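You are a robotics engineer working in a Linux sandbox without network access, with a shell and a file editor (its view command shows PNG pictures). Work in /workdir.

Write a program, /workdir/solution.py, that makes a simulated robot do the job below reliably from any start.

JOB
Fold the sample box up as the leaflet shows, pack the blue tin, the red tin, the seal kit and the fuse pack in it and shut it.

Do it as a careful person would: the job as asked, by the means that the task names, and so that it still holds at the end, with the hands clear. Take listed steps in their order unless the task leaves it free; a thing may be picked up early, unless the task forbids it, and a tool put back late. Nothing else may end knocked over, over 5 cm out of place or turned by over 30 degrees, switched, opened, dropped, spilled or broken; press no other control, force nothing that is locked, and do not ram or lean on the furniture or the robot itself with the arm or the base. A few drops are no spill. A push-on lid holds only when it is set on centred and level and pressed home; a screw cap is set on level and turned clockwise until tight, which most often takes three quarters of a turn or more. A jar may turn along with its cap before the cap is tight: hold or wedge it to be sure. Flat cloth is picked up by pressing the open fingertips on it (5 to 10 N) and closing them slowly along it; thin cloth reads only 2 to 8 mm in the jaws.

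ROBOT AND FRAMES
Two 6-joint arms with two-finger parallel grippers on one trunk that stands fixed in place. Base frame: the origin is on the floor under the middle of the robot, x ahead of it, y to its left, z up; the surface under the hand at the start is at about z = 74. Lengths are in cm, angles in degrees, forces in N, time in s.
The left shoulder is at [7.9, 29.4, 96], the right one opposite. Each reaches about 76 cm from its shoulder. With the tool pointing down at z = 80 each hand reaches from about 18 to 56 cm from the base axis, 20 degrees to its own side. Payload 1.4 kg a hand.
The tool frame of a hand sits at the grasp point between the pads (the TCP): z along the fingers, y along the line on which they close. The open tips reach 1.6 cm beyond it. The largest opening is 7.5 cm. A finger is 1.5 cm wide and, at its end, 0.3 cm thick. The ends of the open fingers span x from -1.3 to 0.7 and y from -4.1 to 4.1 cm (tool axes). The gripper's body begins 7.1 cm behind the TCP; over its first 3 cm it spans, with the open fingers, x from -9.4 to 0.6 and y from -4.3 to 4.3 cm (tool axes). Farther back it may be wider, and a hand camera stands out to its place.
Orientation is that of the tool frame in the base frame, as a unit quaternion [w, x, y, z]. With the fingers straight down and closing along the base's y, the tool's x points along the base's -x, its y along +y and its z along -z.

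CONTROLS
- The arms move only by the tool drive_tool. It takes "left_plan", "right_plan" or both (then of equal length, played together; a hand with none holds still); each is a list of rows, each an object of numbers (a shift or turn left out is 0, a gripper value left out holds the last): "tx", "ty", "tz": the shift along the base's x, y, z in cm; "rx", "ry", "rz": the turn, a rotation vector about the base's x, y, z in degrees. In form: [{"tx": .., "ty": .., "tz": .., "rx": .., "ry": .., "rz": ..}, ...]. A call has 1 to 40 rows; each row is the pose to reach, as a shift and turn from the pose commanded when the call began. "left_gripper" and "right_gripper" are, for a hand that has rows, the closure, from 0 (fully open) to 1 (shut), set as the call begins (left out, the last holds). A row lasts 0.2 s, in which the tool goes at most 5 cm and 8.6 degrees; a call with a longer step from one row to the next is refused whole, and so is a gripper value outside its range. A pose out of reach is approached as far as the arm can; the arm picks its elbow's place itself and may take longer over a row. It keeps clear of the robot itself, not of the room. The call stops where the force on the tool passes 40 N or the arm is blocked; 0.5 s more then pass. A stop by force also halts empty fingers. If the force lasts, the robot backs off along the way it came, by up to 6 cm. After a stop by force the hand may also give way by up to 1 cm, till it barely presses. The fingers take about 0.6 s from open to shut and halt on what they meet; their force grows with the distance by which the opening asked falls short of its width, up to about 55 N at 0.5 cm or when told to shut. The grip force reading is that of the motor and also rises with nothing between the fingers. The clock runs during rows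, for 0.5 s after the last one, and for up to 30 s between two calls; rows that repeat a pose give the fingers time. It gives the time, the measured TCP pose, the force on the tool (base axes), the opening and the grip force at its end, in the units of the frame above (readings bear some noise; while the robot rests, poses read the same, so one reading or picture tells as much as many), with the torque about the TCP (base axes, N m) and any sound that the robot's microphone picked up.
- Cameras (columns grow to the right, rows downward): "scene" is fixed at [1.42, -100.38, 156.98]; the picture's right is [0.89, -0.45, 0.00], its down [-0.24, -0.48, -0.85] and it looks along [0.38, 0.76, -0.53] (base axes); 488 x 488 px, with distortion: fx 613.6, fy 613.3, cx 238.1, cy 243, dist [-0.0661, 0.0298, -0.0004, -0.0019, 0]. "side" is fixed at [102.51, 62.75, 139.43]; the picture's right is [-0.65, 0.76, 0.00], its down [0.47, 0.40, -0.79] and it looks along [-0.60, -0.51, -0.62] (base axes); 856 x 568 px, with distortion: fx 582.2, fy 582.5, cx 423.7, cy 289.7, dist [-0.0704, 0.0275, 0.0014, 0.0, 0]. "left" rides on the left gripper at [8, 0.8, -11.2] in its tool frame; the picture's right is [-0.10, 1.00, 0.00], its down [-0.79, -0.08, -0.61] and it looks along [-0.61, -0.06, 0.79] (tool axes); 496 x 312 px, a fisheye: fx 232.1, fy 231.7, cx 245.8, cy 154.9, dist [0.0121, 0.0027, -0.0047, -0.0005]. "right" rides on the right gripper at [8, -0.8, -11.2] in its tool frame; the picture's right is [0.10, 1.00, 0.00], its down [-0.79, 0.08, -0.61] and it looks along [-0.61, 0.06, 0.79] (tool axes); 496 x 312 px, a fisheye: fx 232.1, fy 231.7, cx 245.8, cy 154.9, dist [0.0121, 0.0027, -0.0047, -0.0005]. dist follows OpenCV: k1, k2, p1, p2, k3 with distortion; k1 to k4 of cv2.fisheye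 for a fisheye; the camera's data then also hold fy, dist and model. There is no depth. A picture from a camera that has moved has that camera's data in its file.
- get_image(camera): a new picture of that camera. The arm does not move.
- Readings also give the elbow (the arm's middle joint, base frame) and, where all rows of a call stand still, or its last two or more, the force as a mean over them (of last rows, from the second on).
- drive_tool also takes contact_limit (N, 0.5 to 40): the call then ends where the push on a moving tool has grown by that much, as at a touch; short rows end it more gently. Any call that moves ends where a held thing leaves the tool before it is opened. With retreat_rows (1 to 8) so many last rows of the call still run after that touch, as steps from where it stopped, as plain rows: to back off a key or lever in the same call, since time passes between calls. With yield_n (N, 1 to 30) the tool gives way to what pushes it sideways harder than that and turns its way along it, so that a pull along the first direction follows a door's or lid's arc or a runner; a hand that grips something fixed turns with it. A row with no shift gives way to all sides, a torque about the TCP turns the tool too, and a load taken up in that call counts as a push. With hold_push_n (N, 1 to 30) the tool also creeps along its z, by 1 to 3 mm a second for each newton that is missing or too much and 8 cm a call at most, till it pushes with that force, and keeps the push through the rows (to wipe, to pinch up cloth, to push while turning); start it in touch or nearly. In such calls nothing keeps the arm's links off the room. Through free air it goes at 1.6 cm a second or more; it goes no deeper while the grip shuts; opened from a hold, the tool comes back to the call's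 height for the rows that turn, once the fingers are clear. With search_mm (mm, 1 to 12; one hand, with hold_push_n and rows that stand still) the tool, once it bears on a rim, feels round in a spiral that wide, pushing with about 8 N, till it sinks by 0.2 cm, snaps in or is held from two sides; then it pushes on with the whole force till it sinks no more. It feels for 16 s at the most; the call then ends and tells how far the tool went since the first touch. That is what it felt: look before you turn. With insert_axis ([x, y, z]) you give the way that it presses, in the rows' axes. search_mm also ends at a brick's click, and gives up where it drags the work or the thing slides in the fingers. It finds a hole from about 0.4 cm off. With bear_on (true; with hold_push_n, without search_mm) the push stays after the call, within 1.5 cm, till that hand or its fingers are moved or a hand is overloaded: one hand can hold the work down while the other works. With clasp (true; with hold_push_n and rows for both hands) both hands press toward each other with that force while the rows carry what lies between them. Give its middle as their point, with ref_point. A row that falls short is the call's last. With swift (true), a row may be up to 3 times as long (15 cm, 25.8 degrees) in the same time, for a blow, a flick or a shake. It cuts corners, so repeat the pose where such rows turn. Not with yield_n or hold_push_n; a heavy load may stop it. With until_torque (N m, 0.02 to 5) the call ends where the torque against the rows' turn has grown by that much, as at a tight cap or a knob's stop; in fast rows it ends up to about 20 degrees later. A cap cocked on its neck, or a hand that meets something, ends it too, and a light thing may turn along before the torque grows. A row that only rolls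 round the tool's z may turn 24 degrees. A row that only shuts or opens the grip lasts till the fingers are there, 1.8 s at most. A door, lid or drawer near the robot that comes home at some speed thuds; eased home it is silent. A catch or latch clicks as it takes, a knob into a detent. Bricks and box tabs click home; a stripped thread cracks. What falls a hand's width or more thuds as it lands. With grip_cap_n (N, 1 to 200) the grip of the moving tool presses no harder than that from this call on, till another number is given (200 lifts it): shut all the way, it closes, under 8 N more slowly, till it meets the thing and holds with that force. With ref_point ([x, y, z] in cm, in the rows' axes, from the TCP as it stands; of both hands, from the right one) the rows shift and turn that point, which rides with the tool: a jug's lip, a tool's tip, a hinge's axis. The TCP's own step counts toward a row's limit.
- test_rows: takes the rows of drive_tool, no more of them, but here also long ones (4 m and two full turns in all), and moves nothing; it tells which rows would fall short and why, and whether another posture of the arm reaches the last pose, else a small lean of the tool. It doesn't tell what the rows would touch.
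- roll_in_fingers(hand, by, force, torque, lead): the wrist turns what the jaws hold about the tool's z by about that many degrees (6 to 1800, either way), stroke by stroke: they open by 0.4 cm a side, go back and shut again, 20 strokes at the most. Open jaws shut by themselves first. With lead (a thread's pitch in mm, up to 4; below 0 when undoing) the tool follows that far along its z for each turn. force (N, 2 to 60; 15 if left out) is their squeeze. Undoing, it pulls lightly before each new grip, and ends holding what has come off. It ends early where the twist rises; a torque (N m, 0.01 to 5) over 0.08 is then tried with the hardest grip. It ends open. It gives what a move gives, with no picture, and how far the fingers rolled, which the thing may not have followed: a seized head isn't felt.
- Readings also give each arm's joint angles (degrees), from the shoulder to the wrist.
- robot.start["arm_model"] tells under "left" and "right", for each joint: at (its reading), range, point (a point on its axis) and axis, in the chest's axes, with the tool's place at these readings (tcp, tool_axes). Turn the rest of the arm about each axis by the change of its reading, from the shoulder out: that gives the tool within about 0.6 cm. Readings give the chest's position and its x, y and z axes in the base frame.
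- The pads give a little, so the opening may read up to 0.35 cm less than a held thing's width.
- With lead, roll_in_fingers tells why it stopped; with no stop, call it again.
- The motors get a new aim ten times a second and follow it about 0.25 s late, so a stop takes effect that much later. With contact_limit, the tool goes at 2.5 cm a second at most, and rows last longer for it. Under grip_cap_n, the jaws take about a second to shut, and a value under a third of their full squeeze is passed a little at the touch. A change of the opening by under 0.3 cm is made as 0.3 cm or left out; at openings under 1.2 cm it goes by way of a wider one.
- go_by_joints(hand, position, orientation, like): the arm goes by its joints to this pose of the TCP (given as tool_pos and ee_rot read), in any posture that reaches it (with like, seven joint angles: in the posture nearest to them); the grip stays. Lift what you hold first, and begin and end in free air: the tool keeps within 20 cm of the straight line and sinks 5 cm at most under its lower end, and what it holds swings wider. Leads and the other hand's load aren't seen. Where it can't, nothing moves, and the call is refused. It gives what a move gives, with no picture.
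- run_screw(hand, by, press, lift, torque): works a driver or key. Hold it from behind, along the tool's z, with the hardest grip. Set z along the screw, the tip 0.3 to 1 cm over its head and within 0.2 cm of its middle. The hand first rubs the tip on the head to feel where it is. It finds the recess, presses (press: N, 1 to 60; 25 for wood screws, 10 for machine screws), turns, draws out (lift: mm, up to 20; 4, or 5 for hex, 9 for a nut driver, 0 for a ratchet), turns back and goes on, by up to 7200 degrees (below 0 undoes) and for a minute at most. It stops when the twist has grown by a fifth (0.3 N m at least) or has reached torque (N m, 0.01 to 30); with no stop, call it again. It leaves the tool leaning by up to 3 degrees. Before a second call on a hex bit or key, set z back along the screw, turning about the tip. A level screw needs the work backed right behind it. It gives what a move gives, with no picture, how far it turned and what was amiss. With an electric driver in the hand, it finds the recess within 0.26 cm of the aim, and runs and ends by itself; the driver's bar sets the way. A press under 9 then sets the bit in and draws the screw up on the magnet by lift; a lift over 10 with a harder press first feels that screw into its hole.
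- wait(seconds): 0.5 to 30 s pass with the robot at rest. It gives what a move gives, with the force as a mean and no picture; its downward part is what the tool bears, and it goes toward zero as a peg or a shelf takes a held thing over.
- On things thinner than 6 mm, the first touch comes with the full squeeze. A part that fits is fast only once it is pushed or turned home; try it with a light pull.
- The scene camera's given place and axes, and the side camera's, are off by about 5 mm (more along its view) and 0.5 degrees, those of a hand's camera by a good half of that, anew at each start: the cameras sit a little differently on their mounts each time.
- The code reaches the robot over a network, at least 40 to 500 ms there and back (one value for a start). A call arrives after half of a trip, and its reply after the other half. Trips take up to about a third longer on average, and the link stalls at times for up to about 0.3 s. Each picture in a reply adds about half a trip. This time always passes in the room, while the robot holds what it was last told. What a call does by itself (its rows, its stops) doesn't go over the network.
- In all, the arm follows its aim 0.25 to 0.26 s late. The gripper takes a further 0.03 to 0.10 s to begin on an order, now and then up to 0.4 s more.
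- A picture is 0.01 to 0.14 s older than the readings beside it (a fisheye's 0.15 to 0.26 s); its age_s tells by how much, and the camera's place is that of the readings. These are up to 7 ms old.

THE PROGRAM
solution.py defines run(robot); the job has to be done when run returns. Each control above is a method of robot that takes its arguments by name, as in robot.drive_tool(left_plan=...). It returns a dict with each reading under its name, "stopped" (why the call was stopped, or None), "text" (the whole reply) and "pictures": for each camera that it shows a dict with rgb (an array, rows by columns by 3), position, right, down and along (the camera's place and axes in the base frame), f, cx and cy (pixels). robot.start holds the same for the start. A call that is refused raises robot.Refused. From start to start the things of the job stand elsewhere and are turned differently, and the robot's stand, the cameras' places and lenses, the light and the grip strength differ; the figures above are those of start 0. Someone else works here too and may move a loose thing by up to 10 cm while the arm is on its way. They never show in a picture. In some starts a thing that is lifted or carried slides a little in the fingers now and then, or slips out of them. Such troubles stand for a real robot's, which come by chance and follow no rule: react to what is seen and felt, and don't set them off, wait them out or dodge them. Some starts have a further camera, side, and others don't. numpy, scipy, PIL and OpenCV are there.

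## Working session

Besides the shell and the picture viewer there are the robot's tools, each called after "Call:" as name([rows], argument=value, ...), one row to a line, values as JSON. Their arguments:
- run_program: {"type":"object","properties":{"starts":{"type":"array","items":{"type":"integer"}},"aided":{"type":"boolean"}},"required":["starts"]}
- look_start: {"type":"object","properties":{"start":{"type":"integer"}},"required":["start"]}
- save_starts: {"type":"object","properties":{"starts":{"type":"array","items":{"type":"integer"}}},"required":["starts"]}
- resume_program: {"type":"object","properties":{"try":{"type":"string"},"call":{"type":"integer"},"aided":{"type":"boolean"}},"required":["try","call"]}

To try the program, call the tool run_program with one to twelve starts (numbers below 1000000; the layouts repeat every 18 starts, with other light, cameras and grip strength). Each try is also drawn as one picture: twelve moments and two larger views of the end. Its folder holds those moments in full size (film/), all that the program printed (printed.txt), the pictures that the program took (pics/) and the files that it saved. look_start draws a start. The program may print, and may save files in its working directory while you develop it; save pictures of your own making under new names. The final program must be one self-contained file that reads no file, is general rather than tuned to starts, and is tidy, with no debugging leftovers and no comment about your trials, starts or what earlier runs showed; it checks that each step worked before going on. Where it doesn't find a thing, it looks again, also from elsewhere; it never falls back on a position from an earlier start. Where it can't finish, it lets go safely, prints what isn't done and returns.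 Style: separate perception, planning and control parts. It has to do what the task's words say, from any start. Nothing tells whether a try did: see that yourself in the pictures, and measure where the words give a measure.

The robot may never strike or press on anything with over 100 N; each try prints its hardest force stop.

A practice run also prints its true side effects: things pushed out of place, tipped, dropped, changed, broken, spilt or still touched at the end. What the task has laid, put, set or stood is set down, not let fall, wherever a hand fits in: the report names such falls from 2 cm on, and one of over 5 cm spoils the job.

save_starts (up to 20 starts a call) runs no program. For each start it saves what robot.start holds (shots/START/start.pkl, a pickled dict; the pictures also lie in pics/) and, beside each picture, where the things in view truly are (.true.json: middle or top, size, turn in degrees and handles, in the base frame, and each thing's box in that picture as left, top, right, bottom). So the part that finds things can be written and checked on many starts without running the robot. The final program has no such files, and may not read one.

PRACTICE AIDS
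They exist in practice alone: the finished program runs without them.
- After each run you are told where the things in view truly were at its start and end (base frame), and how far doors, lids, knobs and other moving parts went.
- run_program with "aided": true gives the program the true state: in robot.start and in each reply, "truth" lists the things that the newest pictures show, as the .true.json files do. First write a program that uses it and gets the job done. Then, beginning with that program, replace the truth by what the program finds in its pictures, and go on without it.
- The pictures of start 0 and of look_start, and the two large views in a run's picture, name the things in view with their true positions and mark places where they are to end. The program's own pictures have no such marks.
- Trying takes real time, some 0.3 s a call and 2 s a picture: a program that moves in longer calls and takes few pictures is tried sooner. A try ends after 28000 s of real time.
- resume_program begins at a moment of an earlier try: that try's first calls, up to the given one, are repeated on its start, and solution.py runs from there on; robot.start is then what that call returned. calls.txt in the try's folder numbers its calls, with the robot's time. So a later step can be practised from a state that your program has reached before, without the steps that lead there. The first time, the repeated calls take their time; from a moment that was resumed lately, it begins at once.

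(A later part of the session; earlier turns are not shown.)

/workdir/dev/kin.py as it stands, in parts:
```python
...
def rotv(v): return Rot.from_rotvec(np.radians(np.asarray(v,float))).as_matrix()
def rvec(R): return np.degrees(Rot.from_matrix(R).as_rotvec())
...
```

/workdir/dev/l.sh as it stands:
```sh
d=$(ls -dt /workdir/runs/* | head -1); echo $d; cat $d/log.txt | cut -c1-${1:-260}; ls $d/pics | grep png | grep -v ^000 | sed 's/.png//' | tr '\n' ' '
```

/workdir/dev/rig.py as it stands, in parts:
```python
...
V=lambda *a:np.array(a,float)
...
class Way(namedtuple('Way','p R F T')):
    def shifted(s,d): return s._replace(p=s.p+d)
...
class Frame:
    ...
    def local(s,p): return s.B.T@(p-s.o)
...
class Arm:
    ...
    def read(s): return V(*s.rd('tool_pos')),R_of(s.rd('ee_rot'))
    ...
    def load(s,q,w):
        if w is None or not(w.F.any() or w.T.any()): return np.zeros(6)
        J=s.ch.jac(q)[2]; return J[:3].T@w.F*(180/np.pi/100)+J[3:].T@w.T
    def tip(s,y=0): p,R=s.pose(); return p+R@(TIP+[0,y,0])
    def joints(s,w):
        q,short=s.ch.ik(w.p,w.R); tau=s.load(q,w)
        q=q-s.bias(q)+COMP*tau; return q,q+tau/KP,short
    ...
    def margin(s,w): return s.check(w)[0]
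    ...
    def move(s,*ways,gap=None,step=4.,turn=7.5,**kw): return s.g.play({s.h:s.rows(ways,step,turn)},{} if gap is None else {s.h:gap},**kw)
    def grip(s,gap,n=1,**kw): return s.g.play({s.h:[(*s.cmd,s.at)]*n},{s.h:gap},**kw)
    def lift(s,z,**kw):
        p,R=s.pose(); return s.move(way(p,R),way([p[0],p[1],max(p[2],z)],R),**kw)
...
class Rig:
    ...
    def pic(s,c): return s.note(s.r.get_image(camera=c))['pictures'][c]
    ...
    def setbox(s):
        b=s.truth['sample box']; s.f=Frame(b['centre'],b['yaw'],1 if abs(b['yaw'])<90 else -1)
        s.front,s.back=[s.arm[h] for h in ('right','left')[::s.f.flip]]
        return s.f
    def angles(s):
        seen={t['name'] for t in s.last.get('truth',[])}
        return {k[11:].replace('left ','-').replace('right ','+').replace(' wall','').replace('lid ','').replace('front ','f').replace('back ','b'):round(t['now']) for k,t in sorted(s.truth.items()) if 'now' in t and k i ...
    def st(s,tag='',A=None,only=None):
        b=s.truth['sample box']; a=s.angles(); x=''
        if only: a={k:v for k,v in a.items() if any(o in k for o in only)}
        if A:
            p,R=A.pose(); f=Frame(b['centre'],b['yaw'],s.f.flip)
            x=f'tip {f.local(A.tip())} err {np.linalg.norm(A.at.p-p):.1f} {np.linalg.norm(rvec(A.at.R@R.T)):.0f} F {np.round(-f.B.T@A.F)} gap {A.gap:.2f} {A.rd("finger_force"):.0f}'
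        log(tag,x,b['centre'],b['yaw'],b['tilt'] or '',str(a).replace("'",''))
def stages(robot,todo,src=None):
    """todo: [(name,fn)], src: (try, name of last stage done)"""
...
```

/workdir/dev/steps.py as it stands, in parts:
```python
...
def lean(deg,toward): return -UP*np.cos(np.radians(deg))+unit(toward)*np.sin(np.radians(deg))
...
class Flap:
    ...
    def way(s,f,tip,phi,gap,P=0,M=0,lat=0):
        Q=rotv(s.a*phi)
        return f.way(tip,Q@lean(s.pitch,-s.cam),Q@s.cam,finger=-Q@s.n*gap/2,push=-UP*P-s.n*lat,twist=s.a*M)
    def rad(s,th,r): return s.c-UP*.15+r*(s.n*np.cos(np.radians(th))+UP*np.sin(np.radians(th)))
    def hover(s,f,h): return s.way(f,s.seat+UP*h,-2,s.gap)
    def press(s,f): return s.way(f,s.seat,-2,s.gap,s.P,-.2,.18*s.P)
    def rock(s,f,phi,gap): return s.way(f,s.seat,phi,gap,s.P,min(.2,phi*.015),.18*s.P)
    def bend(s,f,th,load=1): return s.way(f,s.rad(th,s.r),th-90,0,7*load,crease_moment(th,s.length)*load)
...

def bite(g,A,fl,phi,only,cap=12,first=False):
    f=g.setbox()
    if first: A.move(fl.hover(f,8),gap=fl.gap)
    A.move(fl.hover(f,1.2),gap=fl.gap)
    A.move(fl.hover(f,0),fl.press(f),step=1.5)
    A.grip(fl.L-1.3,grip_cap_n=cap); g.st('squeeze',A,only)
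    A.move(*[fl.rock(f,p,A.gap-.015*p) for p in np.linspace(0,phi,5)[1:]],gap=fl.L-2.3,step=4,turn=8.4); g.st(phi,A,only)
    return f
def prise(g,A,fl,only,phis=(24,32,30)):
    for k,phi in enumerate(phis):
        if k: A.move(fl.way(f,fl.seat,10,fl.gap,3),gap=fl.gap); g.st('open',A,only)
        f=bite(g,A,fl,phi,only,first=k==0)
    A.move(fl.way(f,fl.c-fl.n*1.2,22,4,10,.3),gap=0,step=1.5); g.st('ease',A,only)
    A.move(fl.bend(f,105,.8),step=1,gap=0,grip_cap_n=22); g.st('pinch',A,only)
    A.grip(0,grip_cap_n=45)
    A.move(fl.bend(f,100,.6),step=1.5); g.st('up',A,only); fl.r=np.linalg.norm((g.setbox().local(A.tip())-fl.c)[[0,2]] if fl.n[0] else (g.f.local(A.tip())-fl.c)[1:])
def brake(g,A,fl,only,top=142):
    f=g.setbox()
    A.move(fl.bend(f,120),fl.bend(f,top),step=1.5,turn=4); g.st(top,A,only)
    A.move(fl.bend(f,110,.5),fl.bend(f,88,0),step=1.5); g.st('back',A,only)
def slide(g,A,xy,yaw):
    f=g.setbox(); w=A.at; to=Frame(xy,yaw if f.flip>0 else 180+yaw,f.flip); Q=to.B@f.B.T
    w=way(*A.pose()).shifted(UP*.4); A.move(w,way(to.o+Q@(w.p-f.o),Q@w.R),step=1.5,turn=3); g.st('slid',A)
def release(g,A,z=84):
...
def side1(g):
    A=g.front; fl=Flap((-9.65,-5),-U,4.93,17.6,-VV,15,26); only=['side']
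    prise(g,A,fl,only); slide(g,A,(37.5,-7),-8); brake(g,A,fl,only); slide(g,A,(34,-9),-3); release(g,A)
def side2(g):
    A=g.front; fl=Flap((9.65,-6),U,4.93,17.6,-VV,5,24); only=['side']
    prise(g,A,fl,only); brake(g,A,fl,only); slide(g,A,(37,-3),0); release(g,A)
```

Call:
resume_program(try="016_start6", call=19, aided=true)

```text
start 6: the program ran to its end; ended at 79 s after 18 calls; force stops 1, the hardest at 40 N; side effects: sample box left side is still touched; picture: runs/026_start6/film.png
truly, at the start (base frame, cm): sample box middle [39.1, -6.4, 74.1], turned 10.0 degrees; blue tin middle [49.8, -34.0, 74.9], turned -15.0 degrees; sample box inside top [39.0, -6.2, 74.3], turned 10.0 degrees; red tin middle [41.3, -41.3, 74.9], turned -170.0 degrees; seal kit middle [56.4, 25.5, 74.9], turned 14.0 degrees; fuse pack middle [43.1, 35.6, 74.9], turned 116.0 degrees; sample box inner wall middle [41.9, -23.3, 74.1], turned to 0.0 degrees (shut 90.0, open 0.0); sample box back wall middle [37.1, 5.1, 74.1], turned to -0.0 degrees (shut 90.0, open 0.0); sample box lid middle [35.3, 16.0, 74.1], turned to 0.0 degrees (shut 90.0, open 0.0); sample box wall top middle [41.4, -20.6, 74.1], turned to -0.0 degrees (shut 90.0, open 0.0); sample box left lid wing middle [24.3, 14.5, 74.1], turned to 0.0 degrees (shut 90.0, open 0.0); sample box front wall middle [41.0, -17.9, 74.1], turned to -0.0 degrees (shut 90.0, open 0.0); sample box left back ear middle [25.2, 3.0, 74.1], turned to 0.0 degrees (shut 90.0, open 0.0); sample box left front ear middle [29.1, -20.0, 74.1], turned to -0.0 degrees (shut 90.0, open 0.0); sample box right lid wing middle [46.2, 18.2, 74.1], turned to 0.0 degrees (shut 90.0, open 0.0); sample box lid flap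 middle [33.5, 26.5, 74.1], turned to 0.0 degrees (shut 90.0, open 0.0)
truly, at the end (base frame, cm): sample box middle [39.6, -6.3, 74.1], turned 9.0 degrees; blue tin middle [49.8, -34.0, 74.9], turned -15.0 degrees; sample box inside top [39.6, -6.1, 74.3], turned 9.0 degrees; red tin middle [41.3, -41.3, 74.9], turned -170.0 degrees; seal kit middle [56.4, 25.5, 74.9], turned 14.0 degrees; fuse pack middle [43.1, 35.6, 74.9], turned 116.0 degrees; sample box left side middle [28.8, -8.1, 76.2], turned to 57.2 degrees (shut 90.0, open 0.0); sample box left front ear middle [30.7, -19.7, 76.2], turned to 0.0 degrees (shut 90.0, open 0.0); sample box front wall middle [41.5, -17.8, 74.2], turned to 0.3 degrees (shut 90.0, open 0.0); sample box wall top middle [42.0, -20.5, 74.2], turned to -0.0 degrees (shut 90.0, open 0.0); sample box inner wall middle [42.4, -23.2, 74.2], turned to -0.0 degrees (shut 90.0, open 0.0); sample box left back ear middle [26.9, 3.3, 76.2], turned to 0.0 degrees (shut 90.0, open 0.0); sample box back wall middle [37.7, 5.2, 74.1], turned to -0.0 degrees (shut 90.0, open 0.0); sample box right side middle [51.6, -4.4, 74.2], turned to 0.1 degrees (shut 90.0, open 0.0); sample box right front ear middle [53.5, -15.9, 74.2], turned to 0.0 degrees (shut 90.0, open 0.0); sample box lid flap middle [34.2, 26.6, 74.2], turned to 0.0 degrees (shut 90.0, open 0.0)
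truly, parts that move: sample box inner wall turns from 90 (shut) to 0 (open) degrees: 0 at the start, 0 to 0 on the way, -0 at the end; sample box back wall turns from 90 (shut) to 0 (open) degrees: -0 at the start, -0 to 0.1 on the way, -0 at the end; sample box lid turns from 90 (shut) to 0 (open) degrees: 0 at the start, 0 to 0 on the way, 0 at the end; sample box wall top turns from 90 (shut) to 0 (open) degrees: -0 at the start, -0 to -0 on the way, -0 at the end; sample box left lid wing turns from 90 (shut) to 0 (open) degrees: 0 at the start, 0 to 0 on the way, 0 at the end; sample box front wall turns from 90 (shut) to 0 (open) degrees: -0 at the start, -0 to 0.3 on the way, 0.3 at the end; sample box left back ear turns from 90 (shut) to 0 (open) degrees: 0 at the start, 0 to 0 on the way, 0 at the end; sample box left front ear turns from 90 (shut) to 0 (open) degrees: -0 at the start, -0 to -0 on the way, 0 at the end
```

```bash
cd /workdir; sh dev/l.sh 200 | grep -v -e ^open -e ^squeeze
```

```text
/workdir/runs/026_start6
== side1
24 tip [-11.08  -5.91   1.7 ] err 0.8 2 F [  7.  -0. -26.] gap 6.19 12 [39.0, -6.4, 74.1] 9.0  {-side: 37}
32 tip [-10.94  -5.69   1.96] err 1.0 2 F [  8.   2. -26.] gap 5.52 7 [38.9, -6.5, 74.1] 9.0  {-side: 60}
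30 tip [-10.82  -5.69   1.74] err 1.0 2 F [ 10.   2. -26.] gap 4.77 9 [38.9, -6.5, 74.1] 9.0  {-side: 73}
  TEXT 78.1 ['stopped in row 5 (right hand): the force on the tool passed its limit at 40 N (the readings are from after the stop); the commanded pose is now the measured one']
STOP  [39.4, -6.4, 74.2] 9.0  {-side: 58}
048_side 049_scene 
```

```bash
cd /workdir; python - <<'E'
s=open('dev/steps.py').read()
a=s.index('def prise'); b=s.index('def brake')
s=s[:a]+'''def prise(g,A,fl,only,phis=(24,32,34),seats=(1.7,2,2.4)):
    for k,phi in enumerate(phis):
        fl.seat=fl.c-fl.n*seats[k]
        f=bite(g,A,fl,phi,only,first=k==0)
        A.move(fl.way(f,fl.seat,10,fl.gap,3),gap=fl.gap); g.st('open',A,only)
    f=g.setbox(); fl.seat=fl.c-fl.n*.9
    A.move(fl.way(f,fl.seat+UP,0,6.5),gap=6.5)
    A.move(fl.way(f,fl.seat,0,6.5,15,0,2),step=1.5); g.st('seat',A,only)
    A.move(*[fl.way(f,fl.c-fl.n*.3,p,gp,P,.2,0) for p,gp,P in((2,5,15),(4,3.5,14),(6,2,12),(8,.3,10))],gap=0,grip_cap_n=45); g.st('pinch',A,only)
    l=g.setbox().local(A.tip())-fl.c; fl.r=np.hypot(l@fl.n,l[2])+.15
'''+s[b:]
open('dev/steps.py','w').write(s)
E
```

```text
(no output)
```

Call:
resume_program(try="016_start6", call=19, aided=true)

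```text
start 6: the program ran to its end; ended at 123 s after 37 calls; force stops 0; side effects: none; picture: runs/027_start6/film.png
truly, at the start (base frame, cm): sample box middle [39.1, -6.4, 74.1], turned 10.0 degrees; blue tin middle [49.8, -34.0, 74.9], turned -15.0 degrees; sample box inside top [39.0, -6.2, 74.3], turned 10.0 degrees; red tin middle [41.3, -41.3, 74.9], turned -170.0 degrees; seal kit middle [56.4, 25.5, 74.9], turned 14.0 degrees; fuse pack middle [43.1, 35.6, 74.9], turned 116.0 degrees; sample box inner wall middle [41.9, -23.3, 74.1], turned to 0.0 degrees (shut 90.0, open 0.0); sample box back wall middle [37.1, 5.1, 74.1], turned to -0.0 degrees (shut 90.0, open 0.0); sample box lid middle [35.3, 16.0, 74.1], turned to 0.0 degrees (shut 90.0, open 0.0); sample box wall top middle [41.4, -20.6, 74.1], turned to -0.0 degrees (shut 90.0, open 0.0); sample box left lid wing middle [24.3, 14.5, 74.1], turned to 0.0 degrees (shut 90.0, open 0.0); sample box front wall middle [41.0, -17.9, 74.1], turned to -0.0 degrees (shut 90.0, open 0.0); sample box left back ear middle [25.2, 3.0, 74.1], turned to 0.0 degrees (shut 90.0, open 0.0); sample box left front ear middle [29.1, -20.0, 74.1], turned to -0.0 degrees (shut 90.0, open 0.0); sample box right lid wing middle [46.2, 18.2, 74.1], turned to 0.0 degrees (shut 90.0, open 0.0); sample box lid flap middle [33.5, 26.5, 74.1], turned to 0.0 degrees (shut 90.0, open 0.0)
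truly, at the end (base frame, cm): sample box middle [34.3, -9.4, 74.2], turned -3.0 degrees; blue tin middle [49.8, -34.0, 74.9], turned -15.0 degrees; sample box inside top [34.4, -9.2, 74.3], turned -3.0 degrees; red tin middle [41.3, -41.3, 74.9], turned -170.0 degrees; seal kit middle [56.5, 25.6, 74.9], turned 15.0 degrees; fuse pack middle [43.1, 35.6, 74.9], turned 116.0 degrees; sample box right side middle [46.2, -10.0, 75.2], turned to 24.1 degrees (shut 90.0, open 0.0); sample box right front ear middle [45.6, -21.7, 75.2], turned to 0.7 degrees (shut 90.0, open 0.0); sample box front wall middle [33.8, -21.0, 74.2], turned to 0.4 degrees (shut 90.0, open 0.0); sample box wall top middle [33.7, -23.8, 74.2], turned to -0.0 degrees (shut 90.0, open 0.0); sample box inner wall middle [33.5, -26.5, 74.2], turned to -0.0 degrees (shut 90.0, open 0.0); sample box right back ear middle [46.8, 1.6, 75.2], turned to 0.2 degrees (shut 90.0, open 0.0); sample box back wall middle [34.9, 2.2, 74.1], turned to -0.0 degrees (shut 90.0, open 0.0); sample box left side middle [23.8, -8.9, 76.4], turned to 68.3 degrees (shut 90.0, open 0.0); sample box left front ear middle [23.2, -20.6, 76.4], turned to -0.7 degrees (shut 90.0, open 0.0); sample box lid flap middle [35.9, 24.0, 74.2], turned to 0.0 degrees (shut 90.0, open 0.0)
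truly, parts that move: sample box inner wall turns from 90 (shut) to 0 (open) degrees: 0 at the start, 0 to 0 on the way, -0 at the end; sample box back wall turns from 90 (shut) to 0 (open) degrees: -0 at the start, -1.1 to 0.7 on the way, -0 at the end; sample box lid turns from 90 (shut) to 0 (open) degrees: 0 at the start, 0 to 0 on the way, 0 at the end; sample box wall top turns from 90 (shut) to 0 (open) degrees: -0 at the start, -0 to -0 on the way, -0 at the end; sample box left lid wing turns from 90 (shut) to 0 (open) degrees: 0 at the start, 0 to 0 on the way, 0 at the end; sample box front wall turns from 90 (shut) to 0 (open) degrees: -0 at the start, -0 to 0.8 on the way, 0.4 at the end; sample box left back ear turns from 90 (shut) to 0 (open) degrees: 0 at the start, -0.4 to 0 on the way, -0.4 at the end; sample box left front ear turns from 90 (shut) to 0 (open) degrees: -0 at the start, -0.7 to -0 on the way, -0.7 at the end
ckpt side1 44
```

```bash
cd /workdir; sh dev/l.sh 200 | grep -v -e ^squeeze
```

```text
/workdir/runs/027_start6
== side1
24 tip [-11.18  -5.9    1.7 ] err 0.9 2 F [  7.   0. -25.] gap 6.05 11 [39.0, -6.4, 74.1] 9.0  {-side: 36}
open tip [-11.64  -5.34   1.22] err 0.3 1 F [-3. -1. -3.] gap 7.50 0 [39.0, -6.4, 74.1] 9.0  {-side: 13}
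32 tip [-10.84  -5.77   2.01] err 0.9 2 F [ 11.   2. -28.] gap 5.63 10 [39.0, -6.4, 74.1] 9.0  {-side: 61}
open tip [-11.49  -5.03   1.15] err 0.2 1 F [-4. -1. -5.] gap 7.48 0 [39.0, -6.4, 74.1] 9.0  {-side: 28}
34 tip [-10.14  -5.69   1.99] err 0.9 2 F [  9.   0. -26.] gap 5.19 7 [38.9, -6.5, 74.1] 9.0  {-side: 80}
open tip [-11.24  -5.06   1.22] err 0.4 2 F [-5. -1. -3.] gap 7.48 0 [38.9, -6.4, 74.1] 9.0  {-side: 38}
seat tip [-12.26  -5.23   0.62] err 0.6 1 F [  3.  -1. -21.] gap 6.53 0 [38.8, -6.5, 74.2] 9.0  {-side: 38}
pinch tip [-10.55  -5.38   1.12] err 1.4 3 F [  3.   0. -13.] gap 2.12 6 [38.9, -6.5, 74.1] 8.0  {-side: 73}
slid tip [-9.65 -5.15  1.46] err 0.6 1 F [-2. -1.  1.] gap 0.21 58 [37.1, -6.8, 74.7] -7.0 2 {-side: 97, +side: 1}
142 tip [-9.73 -5.67  1.42] err 2.0 6 F [  4.   1. -14.] gap 0.34 52 [40.3, -6.6, 74.9] -7.0 4 {-side: 128, +side: 4}
back tip [-9.73 -5.05  1.35] err 0.4 1 F [-3. -2.  1.] gap 0.21 45 [37.2, -7.3, 74.5] -8.0 2 {-side: 88, +side: 1}
REACH right [ 23.99 -13.34  77.45] (array([ 43.54,  10.7 , 146.1 ,  10.12,  78.81, -42.87]), array([ 43.54,  10.7 , 146.1 ,  10.12,  78.81, -42.87]), 0)
slid tip [-9.73 -4.85  1.67] err 0.2 1 F [-5. -2.  1.] gap 0.21 45 [34.2, -9.3, 74.6] -3.0 2 {front: 1, -fear: -1, -side: 87, +fear: 1, +side: 1}
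REACH right [ 24.12 -13.54  77.4 ] (array([ 43.43,  10.83, 146.14,  10.04,  79.47, -42.67]), array([ 43.43,  10.83, 146.14,  10.04,  79.47, -42.67]), 0)
REACH right [ 24.12 -13.54  84.  ] (array([ 43.43,  -1.33, 139.62,  28.77,  79.47, -42.67]), array([ 43.43,  -1.33, 139.62,  28.77,  79.47, -42.67]), 0)
free tip [-10.27  -4.82   8.1 ] err 0.2 0 F [-1.  1.  3.] gap 2.52 0 [34.5, -9.4, 74.2] -2.0  {-fear: -1, -side: 69, +fear: 1, +side: 1}
ckpt side1 44 t 95.0
== side2
24 tip [11.09 -5.32  1.7 ] err 1.0 3 F [ -8.  -1. -23.] gap 5.80 8 [34.8, -9.4, 74.1] -2.0  {-side: 68, +side: 35}
open tip [11.91 -5.9   1.01] err 0.4 1 F [ 5.  2. -4.] gap 7.50 0 [34.6, -9.4, 74.1] -2.0  {-side: 68, +side: 12}
  TEXT 121.8 ['stopped in row 4 (right hand): the arm was blocked (hand on something outside); the commanded pose is now the measured one']
STOP  [34.4, -9.4, 74.2] -3.0  {-fear: -1, -side: 68, +fear: 1, +side: 24}
074_side 075_scene 
```

```bash
cat > /tmp/w/a.py <<'E'
import sys; sys.path.insert(0,'/workdir/dev')
from steps import *
g=pickle.load(open('/workdir/runs/016_start6/cal.pkl','rb')); A=g.front
def show(f,fl):
    for w in [fl.press(f)]+[fl.rock(f,p,6) for p in (16,24,32)]:
        q,qc,_=A.joints(w); p,R=A.ch.fk(qc); p0,R0=A.ch.fk(q); print('  ',np.round(q),np.round(qc-q),np.round(p-p0,1),round(np.linalg.norm(p-p0),1),np.round(rvec(R@R0.T)))
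print('near'); show(Frame((39,-6.4),9,1),Flap((-9.65,-5),-U,4.93,17.6,-VV,15,26))
print('far'); show(Frame((34.6,-9.4),-2,1),Flap((9.65,-6),U,4.93,17.6,-VV,5,24))
print(A.ch.lim)
E
cd /tmp/w; python a.py; grep -h -B1 -A0 blocked /workdir/runs/*/log.txt | cut -c1-170 | head -20
```

```text
near
   [ 38.  20. 139.  11.  75. -60.] [-0.  5.  2.  0. -0.  0.] [-2.9 -2.3 -2.5] 4.4 [-4.  6. -0.]
   [ 32.  32. 117.  37.  68. -66.] [ -0.   5.   2. -10.   3.  -2.] [ 1.9 -0.1 -3.5] 4.0 [ 0. -5.  2.]
   [ 30.  39. 107.  48.  65. -68.] [ -0.   5.   1. -15.   4.  -3.] [ 4.1  0.7 -4.5] 6.1 [  2. -11.   3.]
   [ 29.  46.  96.  59.  63. -71.] [ -0.   5.   1. -20.   4.  -4.] [ 6.1  1.4 -5.7] 8.5 [  5. -16.   4.]
far
   [ 23.  50.  85.  44.  82. -64.] [ 0.  7.  4. -1. -4.  1.] [-5.7 -0.7 -6. ] 8.3 [-0. 11. -0.]
   [ 27.  36. 112.  16.  90. -61.] [ 0.  7.  5.  8. -7.  3.] [-9.6 -2.3 -5.9] 11.5 [-3. 20. -1.]
   [ 29.  33. 121.   4.  95. -61.] [ 0.  7.  5. 12. -8.  4.] [-11.2  -3.1  -6.4] 13.3 [-4. 24. -1.]
   [ 31.  31. 129.  -9. 100. -61.] [ 0.  7.  5. 15. -9.  4.] [-12.3  -3.9  -7.1] 14.7 [-5. 27. -1.]
[[-148.  173.]
 [ -88.  118.]
 [   2.  175.]
 [ -88.   88.]
 [   2.  178.]
 [-118.  118.]]
8 tip [11.05 -0.14 -0.31] err 1.0 1 F [ -5.  -1. -19.] gap 4.75 14 [38.0, -4.6, 74.1] 8.0  {+side: 12}
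  TEXT 66.6 ['stopped in row 3 (right hand): the arm was blocked (hand on something outside); the commanded pose is now the measured one']
16 tip [11.97  0.01  0.86] err 0.0 0 F [ 2.  2. -5.] gap 3.99 0 [37.9, -4.5, 74.1] 8.0  {+side: 4}
  TEXT 71.8 ['stopped in row 19 (right hand): the arm was blocked (hand on something outside); the commanded pose is now the measured one']
22 tip [11.62 -0.1   1.07] err 0.0 0 F [-1.  1. -2.] gap 3.40 0 [38.2, -4.5, 74.2] 9.0  {+side: 4}
  TEXT 77.4 ['stopped in row 21 (right hand): the arm was blocked (hand on something outside); the commanded pose is now the measured one']
--
8 tip [11.46 -0.07 -0.78] err 1.4 1 F [ -7.  -0. -26.] gap 3.34 0 [36.3, -3.9, 74.2] 5.0  {}
  TEXT 90.8 ['stopped in row 3 (right hand): the arm was blocked (hand on something outside); the commanded pose is now the measured one']
16 tip [12.23  0.24  0.7 ] err 0.0 0 F [-1.  1. -4.] gap 3.38 0 [36.5, -3.9, 74.1] 5.0  {+side: 2}
  TEXT 96.2 ['stopped in row 20 (right hand): the arm was blocked (hand on something outside); the commanded pose is now the measured one']
24 tip [12.05  0.06  1.15] err 0.0 0 F [ 1.  1. -3.] gap 3.38 0 [36.8, -3.8, 74.1] 6.0  {+side: 4}
  TEXT 101.8 ['stopped in row 21 (right hand): the arm was blocked (hand on something outside); the commanded pose is now the measured one']
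--
16 tip [11.84 -4.89  0.93] err 0.9 2 F [ -1.   1. -20.] gap 4.58 15 [39.5, -6.4, 74.1] 10.0  {+side: 20}
  TEXT 57.0 ['stopped in row 3 (right hand): the arm was blocked (hand on something outside); the commanded pose is now the measured one']
--
16 tip [11.79 -4.59  0.93] err 1.1 3 F [ -1.   2. -20.] gap 4.58 15 [39.4, -6.3, 74.1] 10.0  {+side: 26}
  TEXT 76.4 ['stopped in row 3 (right hand): the arm was blocked (hand on something outside); the commanded pose is now the measured one']
24 tip [11.7  -4.9   1.35] err 0.0 0 F [-3.  1. -3.] gap 4.28 6 [39.4, -6.3, 74.1] 10.0  {+side: 35}
```

```bash
cd /workdir; python - <<'E'
s=open('dev/steps.py').read()
a=s.index('def bite'); b=s.index('def brake')
s=s[:a]+'''def easy(A,w):
    q,qc,short=A.joints(w); (p,R),(p0,R0)=A.ch.fk(qc),A.ch.fk(q)
    return A.margin(w)>2 and np.linalg.norm(p-p0)<12.7 and np.linalg.norm(rvec(R@R0.T))<22.5
def bite(g,A,fl,th,only,cap=12,first=False):
    f=g.setbox(); reach=fl.L*np.cos(np.radians(th)); fl.seat=fl.c-fl.n*min(2.6,6.65-reach); fl.gap=min(7.5,reach+3.5)
    phi=next((p for p in range(24 if th<8 else 34,14,-2) if easy(A,fl.rock(f,p,6))),16)
    if first: A.move(fl.hover(f,8),gap=fl.gap)
    A.move(fl.hover(f,1.2),gap=fl.gap)
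    A.move(fl.hover(f,0),fl.press(f),step=1.5)
    A.grip(reach-.5,grip_cap_n=cap); g.st('squeeze',A,only)
    A.move(*[fl.rock(f,p,A.gap-.02*p) for p in np.linspace(0,phi,5)[1:]],gap=reach-1.5,step=4,turn=8.4); g.st(phi,A,only)
    A.move(fl.way(f,fl.seat,10,fl.gap,3),gap=fl.gap); g.st('open',A,only)
def prise(g,A,fl,name,want=31):
    only=[name]
    for k in range(6):
        th=g.angles().get(name,0)
        if th>=want: break
        bite(g,A,fl,th,only,first=k==0)
    pinch(g,A,fl,g.angles().get(name,0),only)
def pinch(g,A,fl,th,only):
    f=g.setbox(); at=fl.rad(th,fl.L-2.5)
    pose=lambda phi,h=0:fl.way(f,at+rotv(fl.a*phi)@(fl.n*.9+UP*h),phi,0)
    phi=next((p for p in (-15,-10,-5) if min(A.margin(pose(p)),A.margin(pose(p,3)))>3),0)
    A.move(pose(phi,3),pose(phi),gap=5.5,step=2); g.st('seat',A,only)
    A.grip(0,grip_cap_n=60); g.st(f'pinch {phi}',A,only)
    l=g.setbox().local(A.tip())-fl.c; fl.r=np.hypot(l@fl.n,l[2])+.15
'''+s[b:]
s=s.replace("prise(g,A,fl,only); slide","prise(g,A,fl,'-side'); slide").replace("prise(g,A,fl,only); brake","prise(g,A,fl,'+side'); brake")
s=s.replace("min(.2,phi*.015),.18*s.P)","min(.2,phi*.015),s.lat)").replace("-.2,.18*s.P)","-.2,s.lat)").replace("s.r=2.2\n","s.r=2.5; s.lat=4\n").replace("-VV,5,24)","-VV,5,24); fl.lat=1")
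s=s.replace("w=way(*A.pose()).shifted(UP*.4); A.move(w,way(to.o+Q@(w.p-f.o),Q@w.R)","w=fl.bend(f,95,0).shifted(UP*.3); A.move(w,way(to.o+Q@(w.p-f.o),Q@w.R)").replace("def slide(g,A,","def slide(g,A,fl,").replace("slide(g,A,(","slide(g,A,fl,(")
s=s.replace("fl.r=np.hypot(l@fl.n,l[2])+.15","fl.r=np.hypot(l@fl.n,l[2]+.15); fl.c=fl.c+fl.a*(l@fl.a)")
open('dev/steps.py','w').write(s)
E
```

```text
(no output)
```

Call:
resume_program(try="016_start6", call=19, aided=true)

```text
start 6: the program ran to its end; ended at 152 s after 47 calls; force stops 0; side effects: none; picture: runs/028_start6/film.png
truly, at the start (base frame, cm): sample box middle [39.1, -6.4, 74.1], turned 10.0 degrees; blue tin middle [49.8, -34.0, 74.9], turned -15.0 degrees; sample box inside top [39.0, -6.2, 74.3], turned 10.0 degrees; red tin middle [41.3, -41.3, 74.9], turned -170.0 degrees; seal kit middle [56.4, 25.5, 74.9], turned 14.0 degrees; fuse pack middle [43.1, 35.6, 74.9], turned 116.0 degrees; sample box inner wall middle [41.9, -23.3, 74.1], turned to 0.0 degrees (shut 90.0, open 0.0); sample box back wall middle [37.1, 5.1, 74.1], turned to -0.0 degrees (shut 90.0, open 0.0); sample box lid middle [35.3, 16.0, 74.1], turned to 0.0 degrees (shut 90.0, open 0.0); sample box wall top middle [41.4, -20.6, 74.1], turned to -0.0 degrees (shut 90.0, open 0.0); sample box left lid wing middle [24.3, 14.5, 74.1], turned to 0.0 degrees (shut 90.0, open 0.0); sample box front wall middle [41.0, -17.9, 74.1], turned to -0.0 degrees (shut 90.0, open 0.0); sample box left back ear middle [25.2, 3.0, 74.1], turned to 0.0 degrees (shut 90.0, open 0.0); sample box left front ear middle [29.1, -20.0, 74.1], turned to -0.0 degrees (shut 90.0, open 0.0); sample box right lid wing middle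 [46.2, 18.2, 74.1], turned to 0.0 degrees (shut 90.0, open 0.0); sample box lid flap middle [33.5, 26.5, 74.1], turned to 0.0 degrees (shut 90.0, open 0.0)
truly, at the end (base frame, cm): sample box middle [36.8, -3.6, 74.2], turned -1.0 degrees; blue tin middle [49.8, -34.0, 74.9], turned -15.0 degrees; sample box inside top [36.8, -3.4, 74.3], turned -1.0 degrees; red tin middle [41.3, -41.3, 74.9], turned -170.0 degrees; seal kit middle [56.7, 25.8, 74.9], turned 15.0 degrees; fuse pack middle [43.1, 35.6, 74.9], turned 116.0 degrees; sample box right side middle [47.2, -3.8, 76.5], turned to 72.5 degrees (shut 90.0, open 0.0); sample box right front ear middle [47.0, -15.5, 76.5], turned to -0.8 degrees (shut 90.0, open 0.0); sample box front wall middle [36.6, -15.2, 74.2], turned to 0.1 degrees (shut 90.0, open 0.0); sample box wall top middle [36.5, -18.0, 74.2], turned to -0.0 degrees (shut 90.0, open 0.0); sample box inner wall middle [36.5, -20.7, 74.2], turned to -0.0 degrees (shut 90.0, open 0.0); sample box right back ear middle [47.4, 7.8, 76.5], turned to -0.9 degrees (shut 90.0, open 0.0); sample box back wall middle [37.0, 8.1, 74.2], turned to -0.0 degrees (shut 90.0, open 0.0); sample box left side middle [26.4, -3.4, 76.5], turned to 71.3 degrees (shut 90.0, open 0.0); sample box left front ear middle [26.1, -15.1, 76.5], turned to -0.8 degrees (shut 90.0, open 0.0); sample box lid flap middle [37.4, 29.8, 74.2], turned to 0.0 degrees (shut 90.0, open 0.0)
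truly, parts that move: sample box inner wall turns from 90 (shut) to 0 (open) degrees: 0 at the start, 0 to 0 on the way, -0 at the end; sample box back wall turns from 90 (shut) to 0 (open) degrees: -0 at the start, -0.4 to 0.6 on the way, -0 at the end; sample box lid turns from 90 (shut) to 0 (open) degrees: 0 at the start, 0 to 0 on the way, 0 at the end; sample box wall top turns from 90 (shut) to 0 (open) degrees: -0 at the start, -0 to -0 on the way, -0 at the end; sample box left lid wing turns from 90 (shut) to 0 (open) degrees: 0 at the start, 0 to 0 on the way, 0 at the end; sample box front wall turns from 90 (shut) to 0 (open) degrees: -0 at the start, -0 to 0.2 on the way, 0.1 at the end; sample box left back ear turns from 90 (shut) to 0 (open) degrees: 0 at the start, -4.2 to 0 on the way, -0.8 at the end; sample box left front ear turns from 90 (shut) to 0 (open) degrees: -0 at the start, -4.2 to -0 on the way, -0.8 at the end
ckpt side1 43
ckpt side2 66
```

```bash
cd /workdir; sh dev/l.sh 200 | grep -v -e ^squeeze -e ^open
```

```text
/workdir/runs/028_start6
== side1
24 tip [-11.13  -5.87   1.69] err 0.9 2 F [  4.   1. -25.] gap 6.03 11 [39.0, -6.4, 74.1] 9.0  {-side: 36}
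34 tip [-10.9   -5.74   2.08] err 1.0 2 F [  7.   1. -27.] gap 5.50 6 [39.0, -6.4, 74.1] 9.0  {-side: 64}
34 tip [-9.39 -5.6   1.27] err 0.9 1 F [  9.   2. -25.] gap 2.88 0 [38.9, -6.5, 74.1] 9.0  {-side: 108}
seat tip [-11.81  -4.85   2.08] err 0.3 0 F [ 3.  2. -3.] gap 5.67 0 [38.9, -6.5, 74.2] 9.0  {-side: 54}
pinch -15 tip [-10.3   -4.8    2.58] err 1.4 3 F [-2. -0. -2.] gap 0.21 58 [38.5, -6.3, 74.2] 9.0  {-side: 73}
slid tip [-9.59 -4.88  2.93] err 0.5 1 F [-4. -3.  2.] gap 0.21 58 [38.0, -6.5, 74.4] -7.0 1 {-side: 94, +side: 1}
142 tip [-8.46 -5.55  1.06] err 0.7 2 F [ 7.  3. -6.] gap 0.21 58 [39.1, -5.6, 74.1] -6.0  {-side: 140, +side: 1}
back tip [-9.79 -4.77  2.65] err 0.2 0 F [-4. -3.  2.] gap 0.21 58 [38.2, -6.4, 74.2] -7.0  {-side: 89, +side: 1}
slid tip [-9.4  -4.81  2.93] err 0.4 1 F [-3. -2.  2.] gap 0.21 58 [34.4, -8.8, 74.3] -3.0 1 {back: 1, -bear: -1, -fear: -1, -side: 94, +side: 1}
free tip [-10.13  -5.07   8.11] err 0.2 0 F [-1.  0.  4.] gap 2.50 0 [34.6, -8.9, 74.2] -3.0  {-bear: -1, -fear: -1, -side: 72, +side: 1}
ckpt side1 43 t 97.0
== side2
24 tip [10.79 -5.3   1.63] err 0.7 2 F [ -2.   0. -25.] gap 6.19 9 [34.9, -9.0, 74.1] -3.0  {+side: 35}
30 tip [10.33 -5.56  1.94] err 0.7 2 F [ -4.  -2. -21.] gap 5.73 7 [35.2, -9.0, 74.1] -2.0  {+side: 56}
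30 tip [10.25 -5.21  1.8 ] err 0.9 2 F [ -2.   1. -22.] gap 4.96 6 [35.3, -9.0, 74.1] -2.0  {+side: 69}
seat tip [12.73 -5.98  1.6 ] err 0.4 0 F [-5. -2.  0.] gap 5.69 0 [34.7, -8.9, 74.2] -3.0  {+side: 32}
pinch -15 tip [10.65 -6.14  2.99] err 1.9 1 F [ 6.  2. -5.] gap 0.21 58 [36.0, -8.7, 74.2] -4.0  {+side: 72}
142 tip [ 6.63 -5.62  2.55] err 0.6 1 F [ -1.  -3. -10.] gap 0.23 58 [36.9, -9.0, 74.2] -4.0  {-side: 71, +side: 140}
back tip [ 9.56 -6.13  3.63] err 0.7 2 F [ 7.  3. -1.] gap 0.21 58 [36.7, -8.7, 74.1] -4.0  {-side: 71, +side: 89}
slid tip [ 9.22 -5.86  3.67] err 0.4 0 F [5. 4. 1.] gap 0.21 58 [37.2, -3.6, 74.2] 0.0  {-fear: -1, -side: 71, +bear: -1, +fear: -1, +side: 94}
free tip [ 9.72 -5.84  7.96] err 0.5 0 F [2. 1. 2.] gap 2.50 0 [36.8, -3.6, 74.2] -1.0  {-fear: -1, -side: 71, +bear: -1, +fear: -1, +side: 72}
ckpt side2 66 t 152.1ls: cannot access '/workdir/runs/028_start6/pics': No such file or directory
```

```bash
cd /workdir; cat >> dev/steps.py <<'E'
def hold(g,H,at,toward,P=15,pitch=33):
    f=g.setbox(); w=lambda z,P:f.way(V(*at,z),lean(pitch,toward),-toward,push=-UP*P)
    H.move(w(9,0),gap=0,grip_cap_n=15); H.move(w(1.2,0),w(.3,P),step=2); g.st('hold',H,['x'])
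def ear(g,A,s,e,top=165):
    f=g.setbox(); name='+-'[s<0]+'fb'[e>0]+'ear'; only=[name,name[0]+'side']; th=np.radians(g.angles()[name[0]+'side']); n=U*s; out=VV*e
    d=n*np.cos(th)+UP*np.sin(th); m=UP*np.cos(th)-n*np.sin(th); hinge=n*9.65+out*8.82+UP*.15+d*4.75
    def w(a,F=3,h=0,rho=3.4):
        a=np.radians(a); along=out*np.cos(a)+m*np.sin(a); ahead=m*np.cos(a)-out*np.sin(a)
        return f.way(hinge+along*rho-ahead*.6+out*.8+UP*(h-2.1),lean(35,-out),out,push=ahead*F)
    A.move(w(-25,0,5),gap=0,grip_cap_n=15); A.move(w(-25,0),w(0,1),w(30),w(60),w(90),step=2); g.st(90,A,only)
    A.move(w(115),w(140),w(top),w(top),step=2); g.st(top,A,only)
    A.move(w(130,1),w(100,0),w(80,0),w(80,0,5),step=2); g.st('rest',A,only)
def ears(g):
    for A,H,e in ((g.front,g.back,-1),(g.back,g.front,1)):
        hold(g,H,(0,-7.8*e),VV*e)
        for s in (1,-1): ear(g,A,s,e)
        A.lift(88); g.pic('side'); H.lift(86)
E
cat > solution.py <<'E'
import sys; sys.path.insert(0,'/workdir/dev')
from steps import *
def run(robot):
    stages(robot,[('ears',ears)],('028_start6','side2'))
E
```

```text
(no output)
```

Call:
resume_program(try="028_start6", call=66, aided=true)

```text
start 6: the program ran to its end; ended at 205 s after 26 calls; force stops 0; side effects: none; picture: runs/029_start6/film.png
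truly, at the start (base frame, cm): sample box middle [39.1, -6.4, 74.1], turned 10.0 degrees; blue tin middle [49.8, -34.0, 74.9], turned -15.0 degrees; sample box inside top [39.0, -6.2, 74.3], turned 10.0 degrees; red tin middle [41.3, -41.3, 74.9], turned -170.0 degrees; seal kit middle [56.4, 25.5, 74.9], turned 14.0 degrees; fuse pack middle [43.1, 35.6, 74.9], turned 116.0 degrees; sample box inner wall middle [41.9, -23.3, 74.1], turned to 0.0 degrees (shut 90.0, open 0.0); sample box back wall middle [37.1, 5.1, 74.1], turned to -0.0 degrees (shut 90.0, open 0.0); sample box lid middle [35.3, 16.0, 74.1], turned to 0.0 degrees (shut 90.0, open 0.0); sample box wall top middle [41.4, -20.6, 74.1], turned to -0.0 degrees (shut 90.0, open 0.0); sample box left lid wing middle [24.3, 14.5, 74.1], turned to 0.0 degrees (shut 90.0, open 0.0); sample box front wall middle [41.0, -17.9, 74.1], turned to -0.0 degrees (shut 90.0, open 0.0); sample box left back ear middle [25.2, 3.0, 74.1], turned to 0.0 degrees (shut 90.0, open 0.0); sample box left front ear middle [29.1, -20.0, 74.1], turned to -0.0 degrees (shut 90.0, open 0.0); sample box right lid wing middle [46.2, 18.2, 74.1], turned to 0.0 degrees (shut 90.0, open 0.0); sample box lid flap middle [33.5, 26.5, 74.1], turned to 0.0 degrees (shut 90.0, open 0.0)
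truly, at the end (base frame, cm): sample box middle [36.7, -3.7, 74.2], turned -2.0 degrees; blue tin middle [49.8, -34.0, 74.9], turned -15.0 degrees; sample box inside top [36.7, -3.5, 74.3], turned -2.0 degrees; red tin middle [41.3, -41.3, 74.9], turned -170.0 degrees; seal kit middle [56.7, 25.8, 74.9], turned 15.0 degrees; fuse pack middle [43.1, 35.6, 74.9], turned 116.0 degrees; sample box left front ear middle [28.8, -12.2, 77.4], turned to 89.6 degrees (shut 90.0, open 0.0); sample box left back ear middle [26.8, 8.3, 76.5], turned to 1.1 degrees (shut 90.0, open 0.0); sample box front wall middle [36.3, -15.3, 74.2], turned to 0.7 degrees (shut 90.0, open 0.0); sample box wall top middle [36.2, -18.1, 74.2], turned to 0.0 degrees (shut 90.0, open 0.0); sample box inner wall middle [36.1, -20.8, 74.2], turned to -0.0 degrees (shut 90.0, open 0.0); sample box right front ear middle [46.8, -15.8, 76.5], turned to 10.9 degrees (shut 90.0, open 0.0); sample box left side middle [26.3, -3.3, 76.5], turned to 72.3 degrees (shut 90.0, open 0.0); sample box back wall middle [37.1, 7.9, 74.2], turned to -0.0 degrees (shut 90.0, open 0.0); sample box right side middle [47.7, -4.1, 76.2], turned to 56.2 degrees (shut 90.0, open 0.0); sample box left lid wing middle [26.5, 19.8, 74.2], turned to 0.1 degrees (shut 90.0, open 0.0)
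truly, parts that move: sample box inner wall turns from 90 (shut) to 0 (open) degrees: 0 at the start, 0 to 0 on the way, -0 at the end; sample box back wall turns from 90 (shut) to 0 (open) degrees: -0 at the start, -0.4 to 0.6 on the way, -0 at the end; sample box lid turns from 90 (shut) to 0 (open) degrees: 0 at the start, 0 to 0 on the way, 0 at the end; sample box wall top turns from 90 (shut) to 0 (open) degrees: -0 at the start, -0 to -0 on the way, 0 at the end; sample box left lid wing turns from 90 (shut) to 0 (open) degrees: 0 at the start, 0 to 0.1 on the way, 0.1 at the end; sample box front wall turns from 90 (shut) to 0 (open) degrees: -0 at the start, -0 to 0.7 on the way, 0.7 at the end; sample box left back ear turns from 90 (shut) to 0 (open) degrees: 0 at the start, -4.2 to 6.9 on the way, 1.1 at the end; sample box left front ear turns from 90 (shut) to 0 (open) degrees: -0 at the start, -4.2 to 171.8 on the way, 89.6 at the end
ckpt ears 92
```

```bash
cd /workdir; sh dev/l.sh 200 | grep -v -e ^squeeze -e ^open
```

```text
/workdir/runs/029_start6
== ears
hold tip [-0.22  8.6   0.52] err 0.8 2 F [  3.  -2. -18.] gap 0.00 0 [36.8, -3.6, 74.1] -1.0  {}
90 tip [ 9.25 -9.95  3.98] err 1.4 3 F [-8.  2.  3.] gap 0.00 36 [36.8, -3.6, 74.1] -1.0  {+fear: 12, +side: 98}
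165 tip [11.9  -6.26  3.77] err 2.2 5 F [ 3.  0. -1.] gap 0.00 35 [36.8, -3.6, 74.1] -1.0  {+fear: 11, +side: 72}
rest tip [  8.12 -10.44   8.33] err 0.3 1 F [ 4. -0.  2.] gap 0.00 36 [36.7, -3.7, 74.1] -2.0  {+fear: 11, +side: 72}
REACH right [ 23.19 -16.11  82.55] (array([ 24.76, -11.68, 156.52,  15.52,  56.69, -57.64]), array([ 24.76, -11.68, 156.52,  15.52,  56.69, -57.64]), 0)
REACH right [ 23.19 -16.11  77.55] (array([ 24.76,   2.02, 161.73,  -3.45,  56.69, -57.64]), array([ 24.76,   2.02, 161.73,  -3.45,  56.69, -57.64]), 0)
90 tip [-7.9  -9.61  3.97] err 0.6 2 F [-3.  2.  2.] gap 0.00 36 [36.7, -3.7, 74.1] -2.0  {-fear: 96, -side: 72}
165 tip [-10.9   -6.73   2.87] err 1.0 3 F [ 2.  2. -3.] gap 0.00 36 [36.7, -3.7, 74.1] -2.0  {-fear: 172, -side: 48}
rest tip [ -8.25 -10.87   8.36] err 0.3 0 F [ 0. -0.  3.] gap 0.00 36 [36.7, -3.7, 74.1] -2.0  {-fear: 90, -side: 56}
hold tip [-0.54 -8.5   0.39] err 0.8 2 F [  1.   1. -19.] gap 0.00 36 [36.7, -3.7, 74.1] -2.0  {}
90 tip [7.99 9.64 3.65] err 0.5 2 F [-1. -2.  1.] gap 0.00 0 [36.7, -3.7, 74.2] -2.0  {+bear: 98, +side: 70}
165 tip [11.2   6.8   3.52] err 1.5 3 F [ 5. -2. -0.] gap 0.00 0 [36.7, -3.7, 74.2] -2.0  {+bear: 162, +side: 46}
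rest tip [ 8.04 11.12  8.11] err 0.6 0 F [ 1. -0.  3.] gap 0.00 0 [36.7, -3.7, 74.1] -2.0  {+bear: 84, +side: 56}
REACH left [23.21  9.65 81.54] (array([ 38.72,   0.68, 148.49,   8.46,  60.64, -47.5 ]), array([ 38.72,   0.68, 148.49,   8.46,  60.64, -47.5 ]), 0)
REACH left [23.21  9.65 76.54] (array([ 38.72,  13.52, 152.3 ,  -8.25,  60.64, -47.5 ]), array([ 38.72,  13.52, 152.3 ,  -8.25,  60.64, -47.5 ]), 0)
90 tip [-10.1  10.    4. ] err 0.6 2 F [ 5. -4. -0.] gap 0.00 0 [36.7, -3.7, 74.2] -2.0  {-bear: 7, -side: 92}
165 tip [-12.96   7.11   2.31] err 1.9 4 F [-2. -0. -3.] gap 0.00 0 [36.7, -3.7, 74.1] -2.0  {-bear: 1, -side: 72}
rest tip [-9.86 10.79  8.6 ] err 0.3 1 F [ 5. -1.  1.] gap 0.00 0 [36.7, -3.7, 74.2] -2.0  {-bear: 1, -side: 72}
ckpt ears 92 t 205.3
103_side 118_side 
```

```bash
cd /workdir; python - <<'E'
s=open('dev/steps.py').read()
s=s[:s.index('def ear(')]
s+='''def ear(g,A,s,e,top=163):
    f=g.setbox(); name='+-'[s<0]+'fb'[e>0]+'ear'; only=[name,name[0]+'side']; n=U*s; out=VV*e; hinge=n*9.65+out*8.82
    def w(a,h=0,M=0,off=0):
        a=np.radians(a); along=out*np.cos(a)-n*np.sin(a)
        return f.way(hinge+along*(5.2 if s>0 else 3.7)+n*off+UP*(2.9+h),-UP,along*s,twist=np.cross(out,-n)*M)
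    a0=next(a for a in (0,8,16,24,32) if A.margin(w(a))>3)
    A.move(w(a0,5,off=.9),gap=5); A.move(w(a0,off=.9),step=2); A.move(w(a0,off=.4),w(a0),w(a0),w(a0),gap=0,grip_cap_n=30); g.st(f'pinch {a0}',A,only)
    A.move(*[w(a,M=.08) for a in (45,75,105,135,top,top)]); g.st(top,A,only)
    A.move(w(125),w(88)); A.grip(2.5); A.move(w(88,5)); g.st('rest',A,only)
def ears(g):
    for A,H,e in ((g.front,g.back,-1),(g.back,g.front,1)):
        hold(g,H,(0,-16.5*e),VV*e,pitch=25)
        for s in (1,-1): ear(g,A,s,e)
        A.lift(88); g.pic('side'); H.lift(86)
'''
open('dev/steps.py','w').write(s)
E
```

```text
(no output)
```

Call:
resume_program(try="028_start6", call=66, aided=true)

```text
start 6: the program ran to its end; ended at 242 s after 38 calls; force stops 0; side effects: none; picture: runs/030_start6/film.png
truly, at the start (base frame, cm): sample box middle [39.1, -6.4, 74.1], turned 10.0 degrees; blue tin middle [49.8, -34.0, 74.9], turned -15.0 degrees; sample box inside top [39.0, -6.2, 74.3], turned 10.0 degrees; red tin middle [41.3, -41.3, 74.9], turned -170.0 degrees; seal kit middle [56.4, 25.5, 74.9], turned 14.0 degrees; fuse pack middle [43.1, 35.6, 74.9], turned 116.0 degrees; sample box inner wall middle [41.9, -23.3, 74.1], turned to 0.0 degrees (shut 90.0, open 0.0); sample box back wall middle [37.1, 5.1, 74.1], turned to -0.0 degrees (shut 90.0, open 0.0); sample box lid middle [35.3, 16.0, 74.1], turned to 0.0 degrees (shut 90.0, open 0.0); sample box wall top middle [41.4, -20.6, 74.1], turned to -0.0 degrees (shut 90.0, open 0.0); sample box left lid wing middle [24.3, 14.5, 74.1], turned to 0.0 degrees (shut 90.0, open 0.0); sample box front wall middle [41.0, -17.9, 74.1], turned to -0.0 degrees (shut 90.0, open 0.0); sample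 box left back ear middle [25.2, 3.0, 74.1], turned to 0.0 degrees (shut 90.0, open 0.0); sample box left front ear middle [29.1, -20.0, 74.1], turned to -0.0 degrees (shut 90.0, open 0.0); sample box right lid wing middle [46.2, 18.2, 74.1], turned to 0.0 degrees (shut 90.0, open 0.0); sample box lid flap middle [33.5, 26.5, 74.1], turned to 0.0 degrees (shut 90.0, open 0.0)
truly, at the end (base frame, cm): sample box middle [36.4, -3.5, 74.2], turned 0.0 degrees; blue tin middle [49.8, -34.0, 74.9], turned -15.0 degrees; sample box inside top [36.4, -3.3, 74.3], turned 0.0 degrees; red tin middle [41.3, -41.3, 74.9], turned -170.0 degrees; seal kit middle [56.7, 25.8, 74.9], turned 15.0 degrees; fuse pack middle [43.1, 35.6, 74.9], turned 116.0 degrees; sample box left back ear middle [28.7, 5.6, 77.3], turned to 85.4 degrees (shut 90.0, open 0.0); sample box inner wall middle [36.3, -20.7, 74.2], turned to 0.2 degrees (shut 90.0, open 0.0); sample box wall top middle [36.3, -17.9, 74.2], turned to -0.2 degrees (shut 90.0, open 0.0); sample box front wall middle [36.3, -15.1, 74.2], turned to 0.0 degrees (shut 90.0, open 0.0); sample box left front ear middle [28.7, -12.5, 77.4], turned to 84.9 degrees (shut 90.0, open 0.0); sample box right front ear middle [43.9, -12.7, 77.4], turned to 83.4 degrees (shut 90.0, open 0.0); sample box back wall middle [36.5, 8.1, 74.2], turned to -0.1 degrees (shut 90.0, open 0.0); sample box left side middle [26.0, -3.4, 76.5], turned to 72.4 degrees (shut 90.0, open 0.0); sample box right back ear middle [44.2, 5.6, 77.3], turned to 84.0 degrees (shut 90.0, open 0.0); sample box lid middle [36.6, 19.2, 74.1], turned to 0.1 degrees (shut 90.0, open 0.0)
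truly, parts that move: sample box inner wall turns from 90 (shut) to 0 (open) degrees: 0 at the start, 0 to 1.4 on the way, 0.2 at the end; sample box back wall turns from 90 (shut) to 0 (open) degrees: -0 at the start, -2.3 to 0.4 on the way, -0.1 at the end; sample box lid turns from 90 (shut) to 0 (open) degrees: 0 at the start, 0 to 1.9 on the way, 0.1 at the end; sample box wall top turns from 90 (shut) to 0 (open) degrees: -0 at the start, -0.2 to 0.6 on the way, -0.2 at the end; sample box left lid wing turns from 90 (shut) to 0 (open) degrees: 0 at the start, 0 to 0.1 on the way, 0.1 at the end; sample box front wall turns from 90 (shut) to 0 (open) degrees: -0 at the start, -2.6 to 0.5 on the way, 0 at the end; sample box left back ear turns from 90 (shut) to 0 (open) degrees: 0 at the start, -0.8 to 162.9 on the way, 85.4 at the end; sample box left front ear turns from 90 (shut) to 0 (open) degrees: -0 at the start, -0.8 to 162 on the way, 84.9 at the end
ckpt ears 104
```

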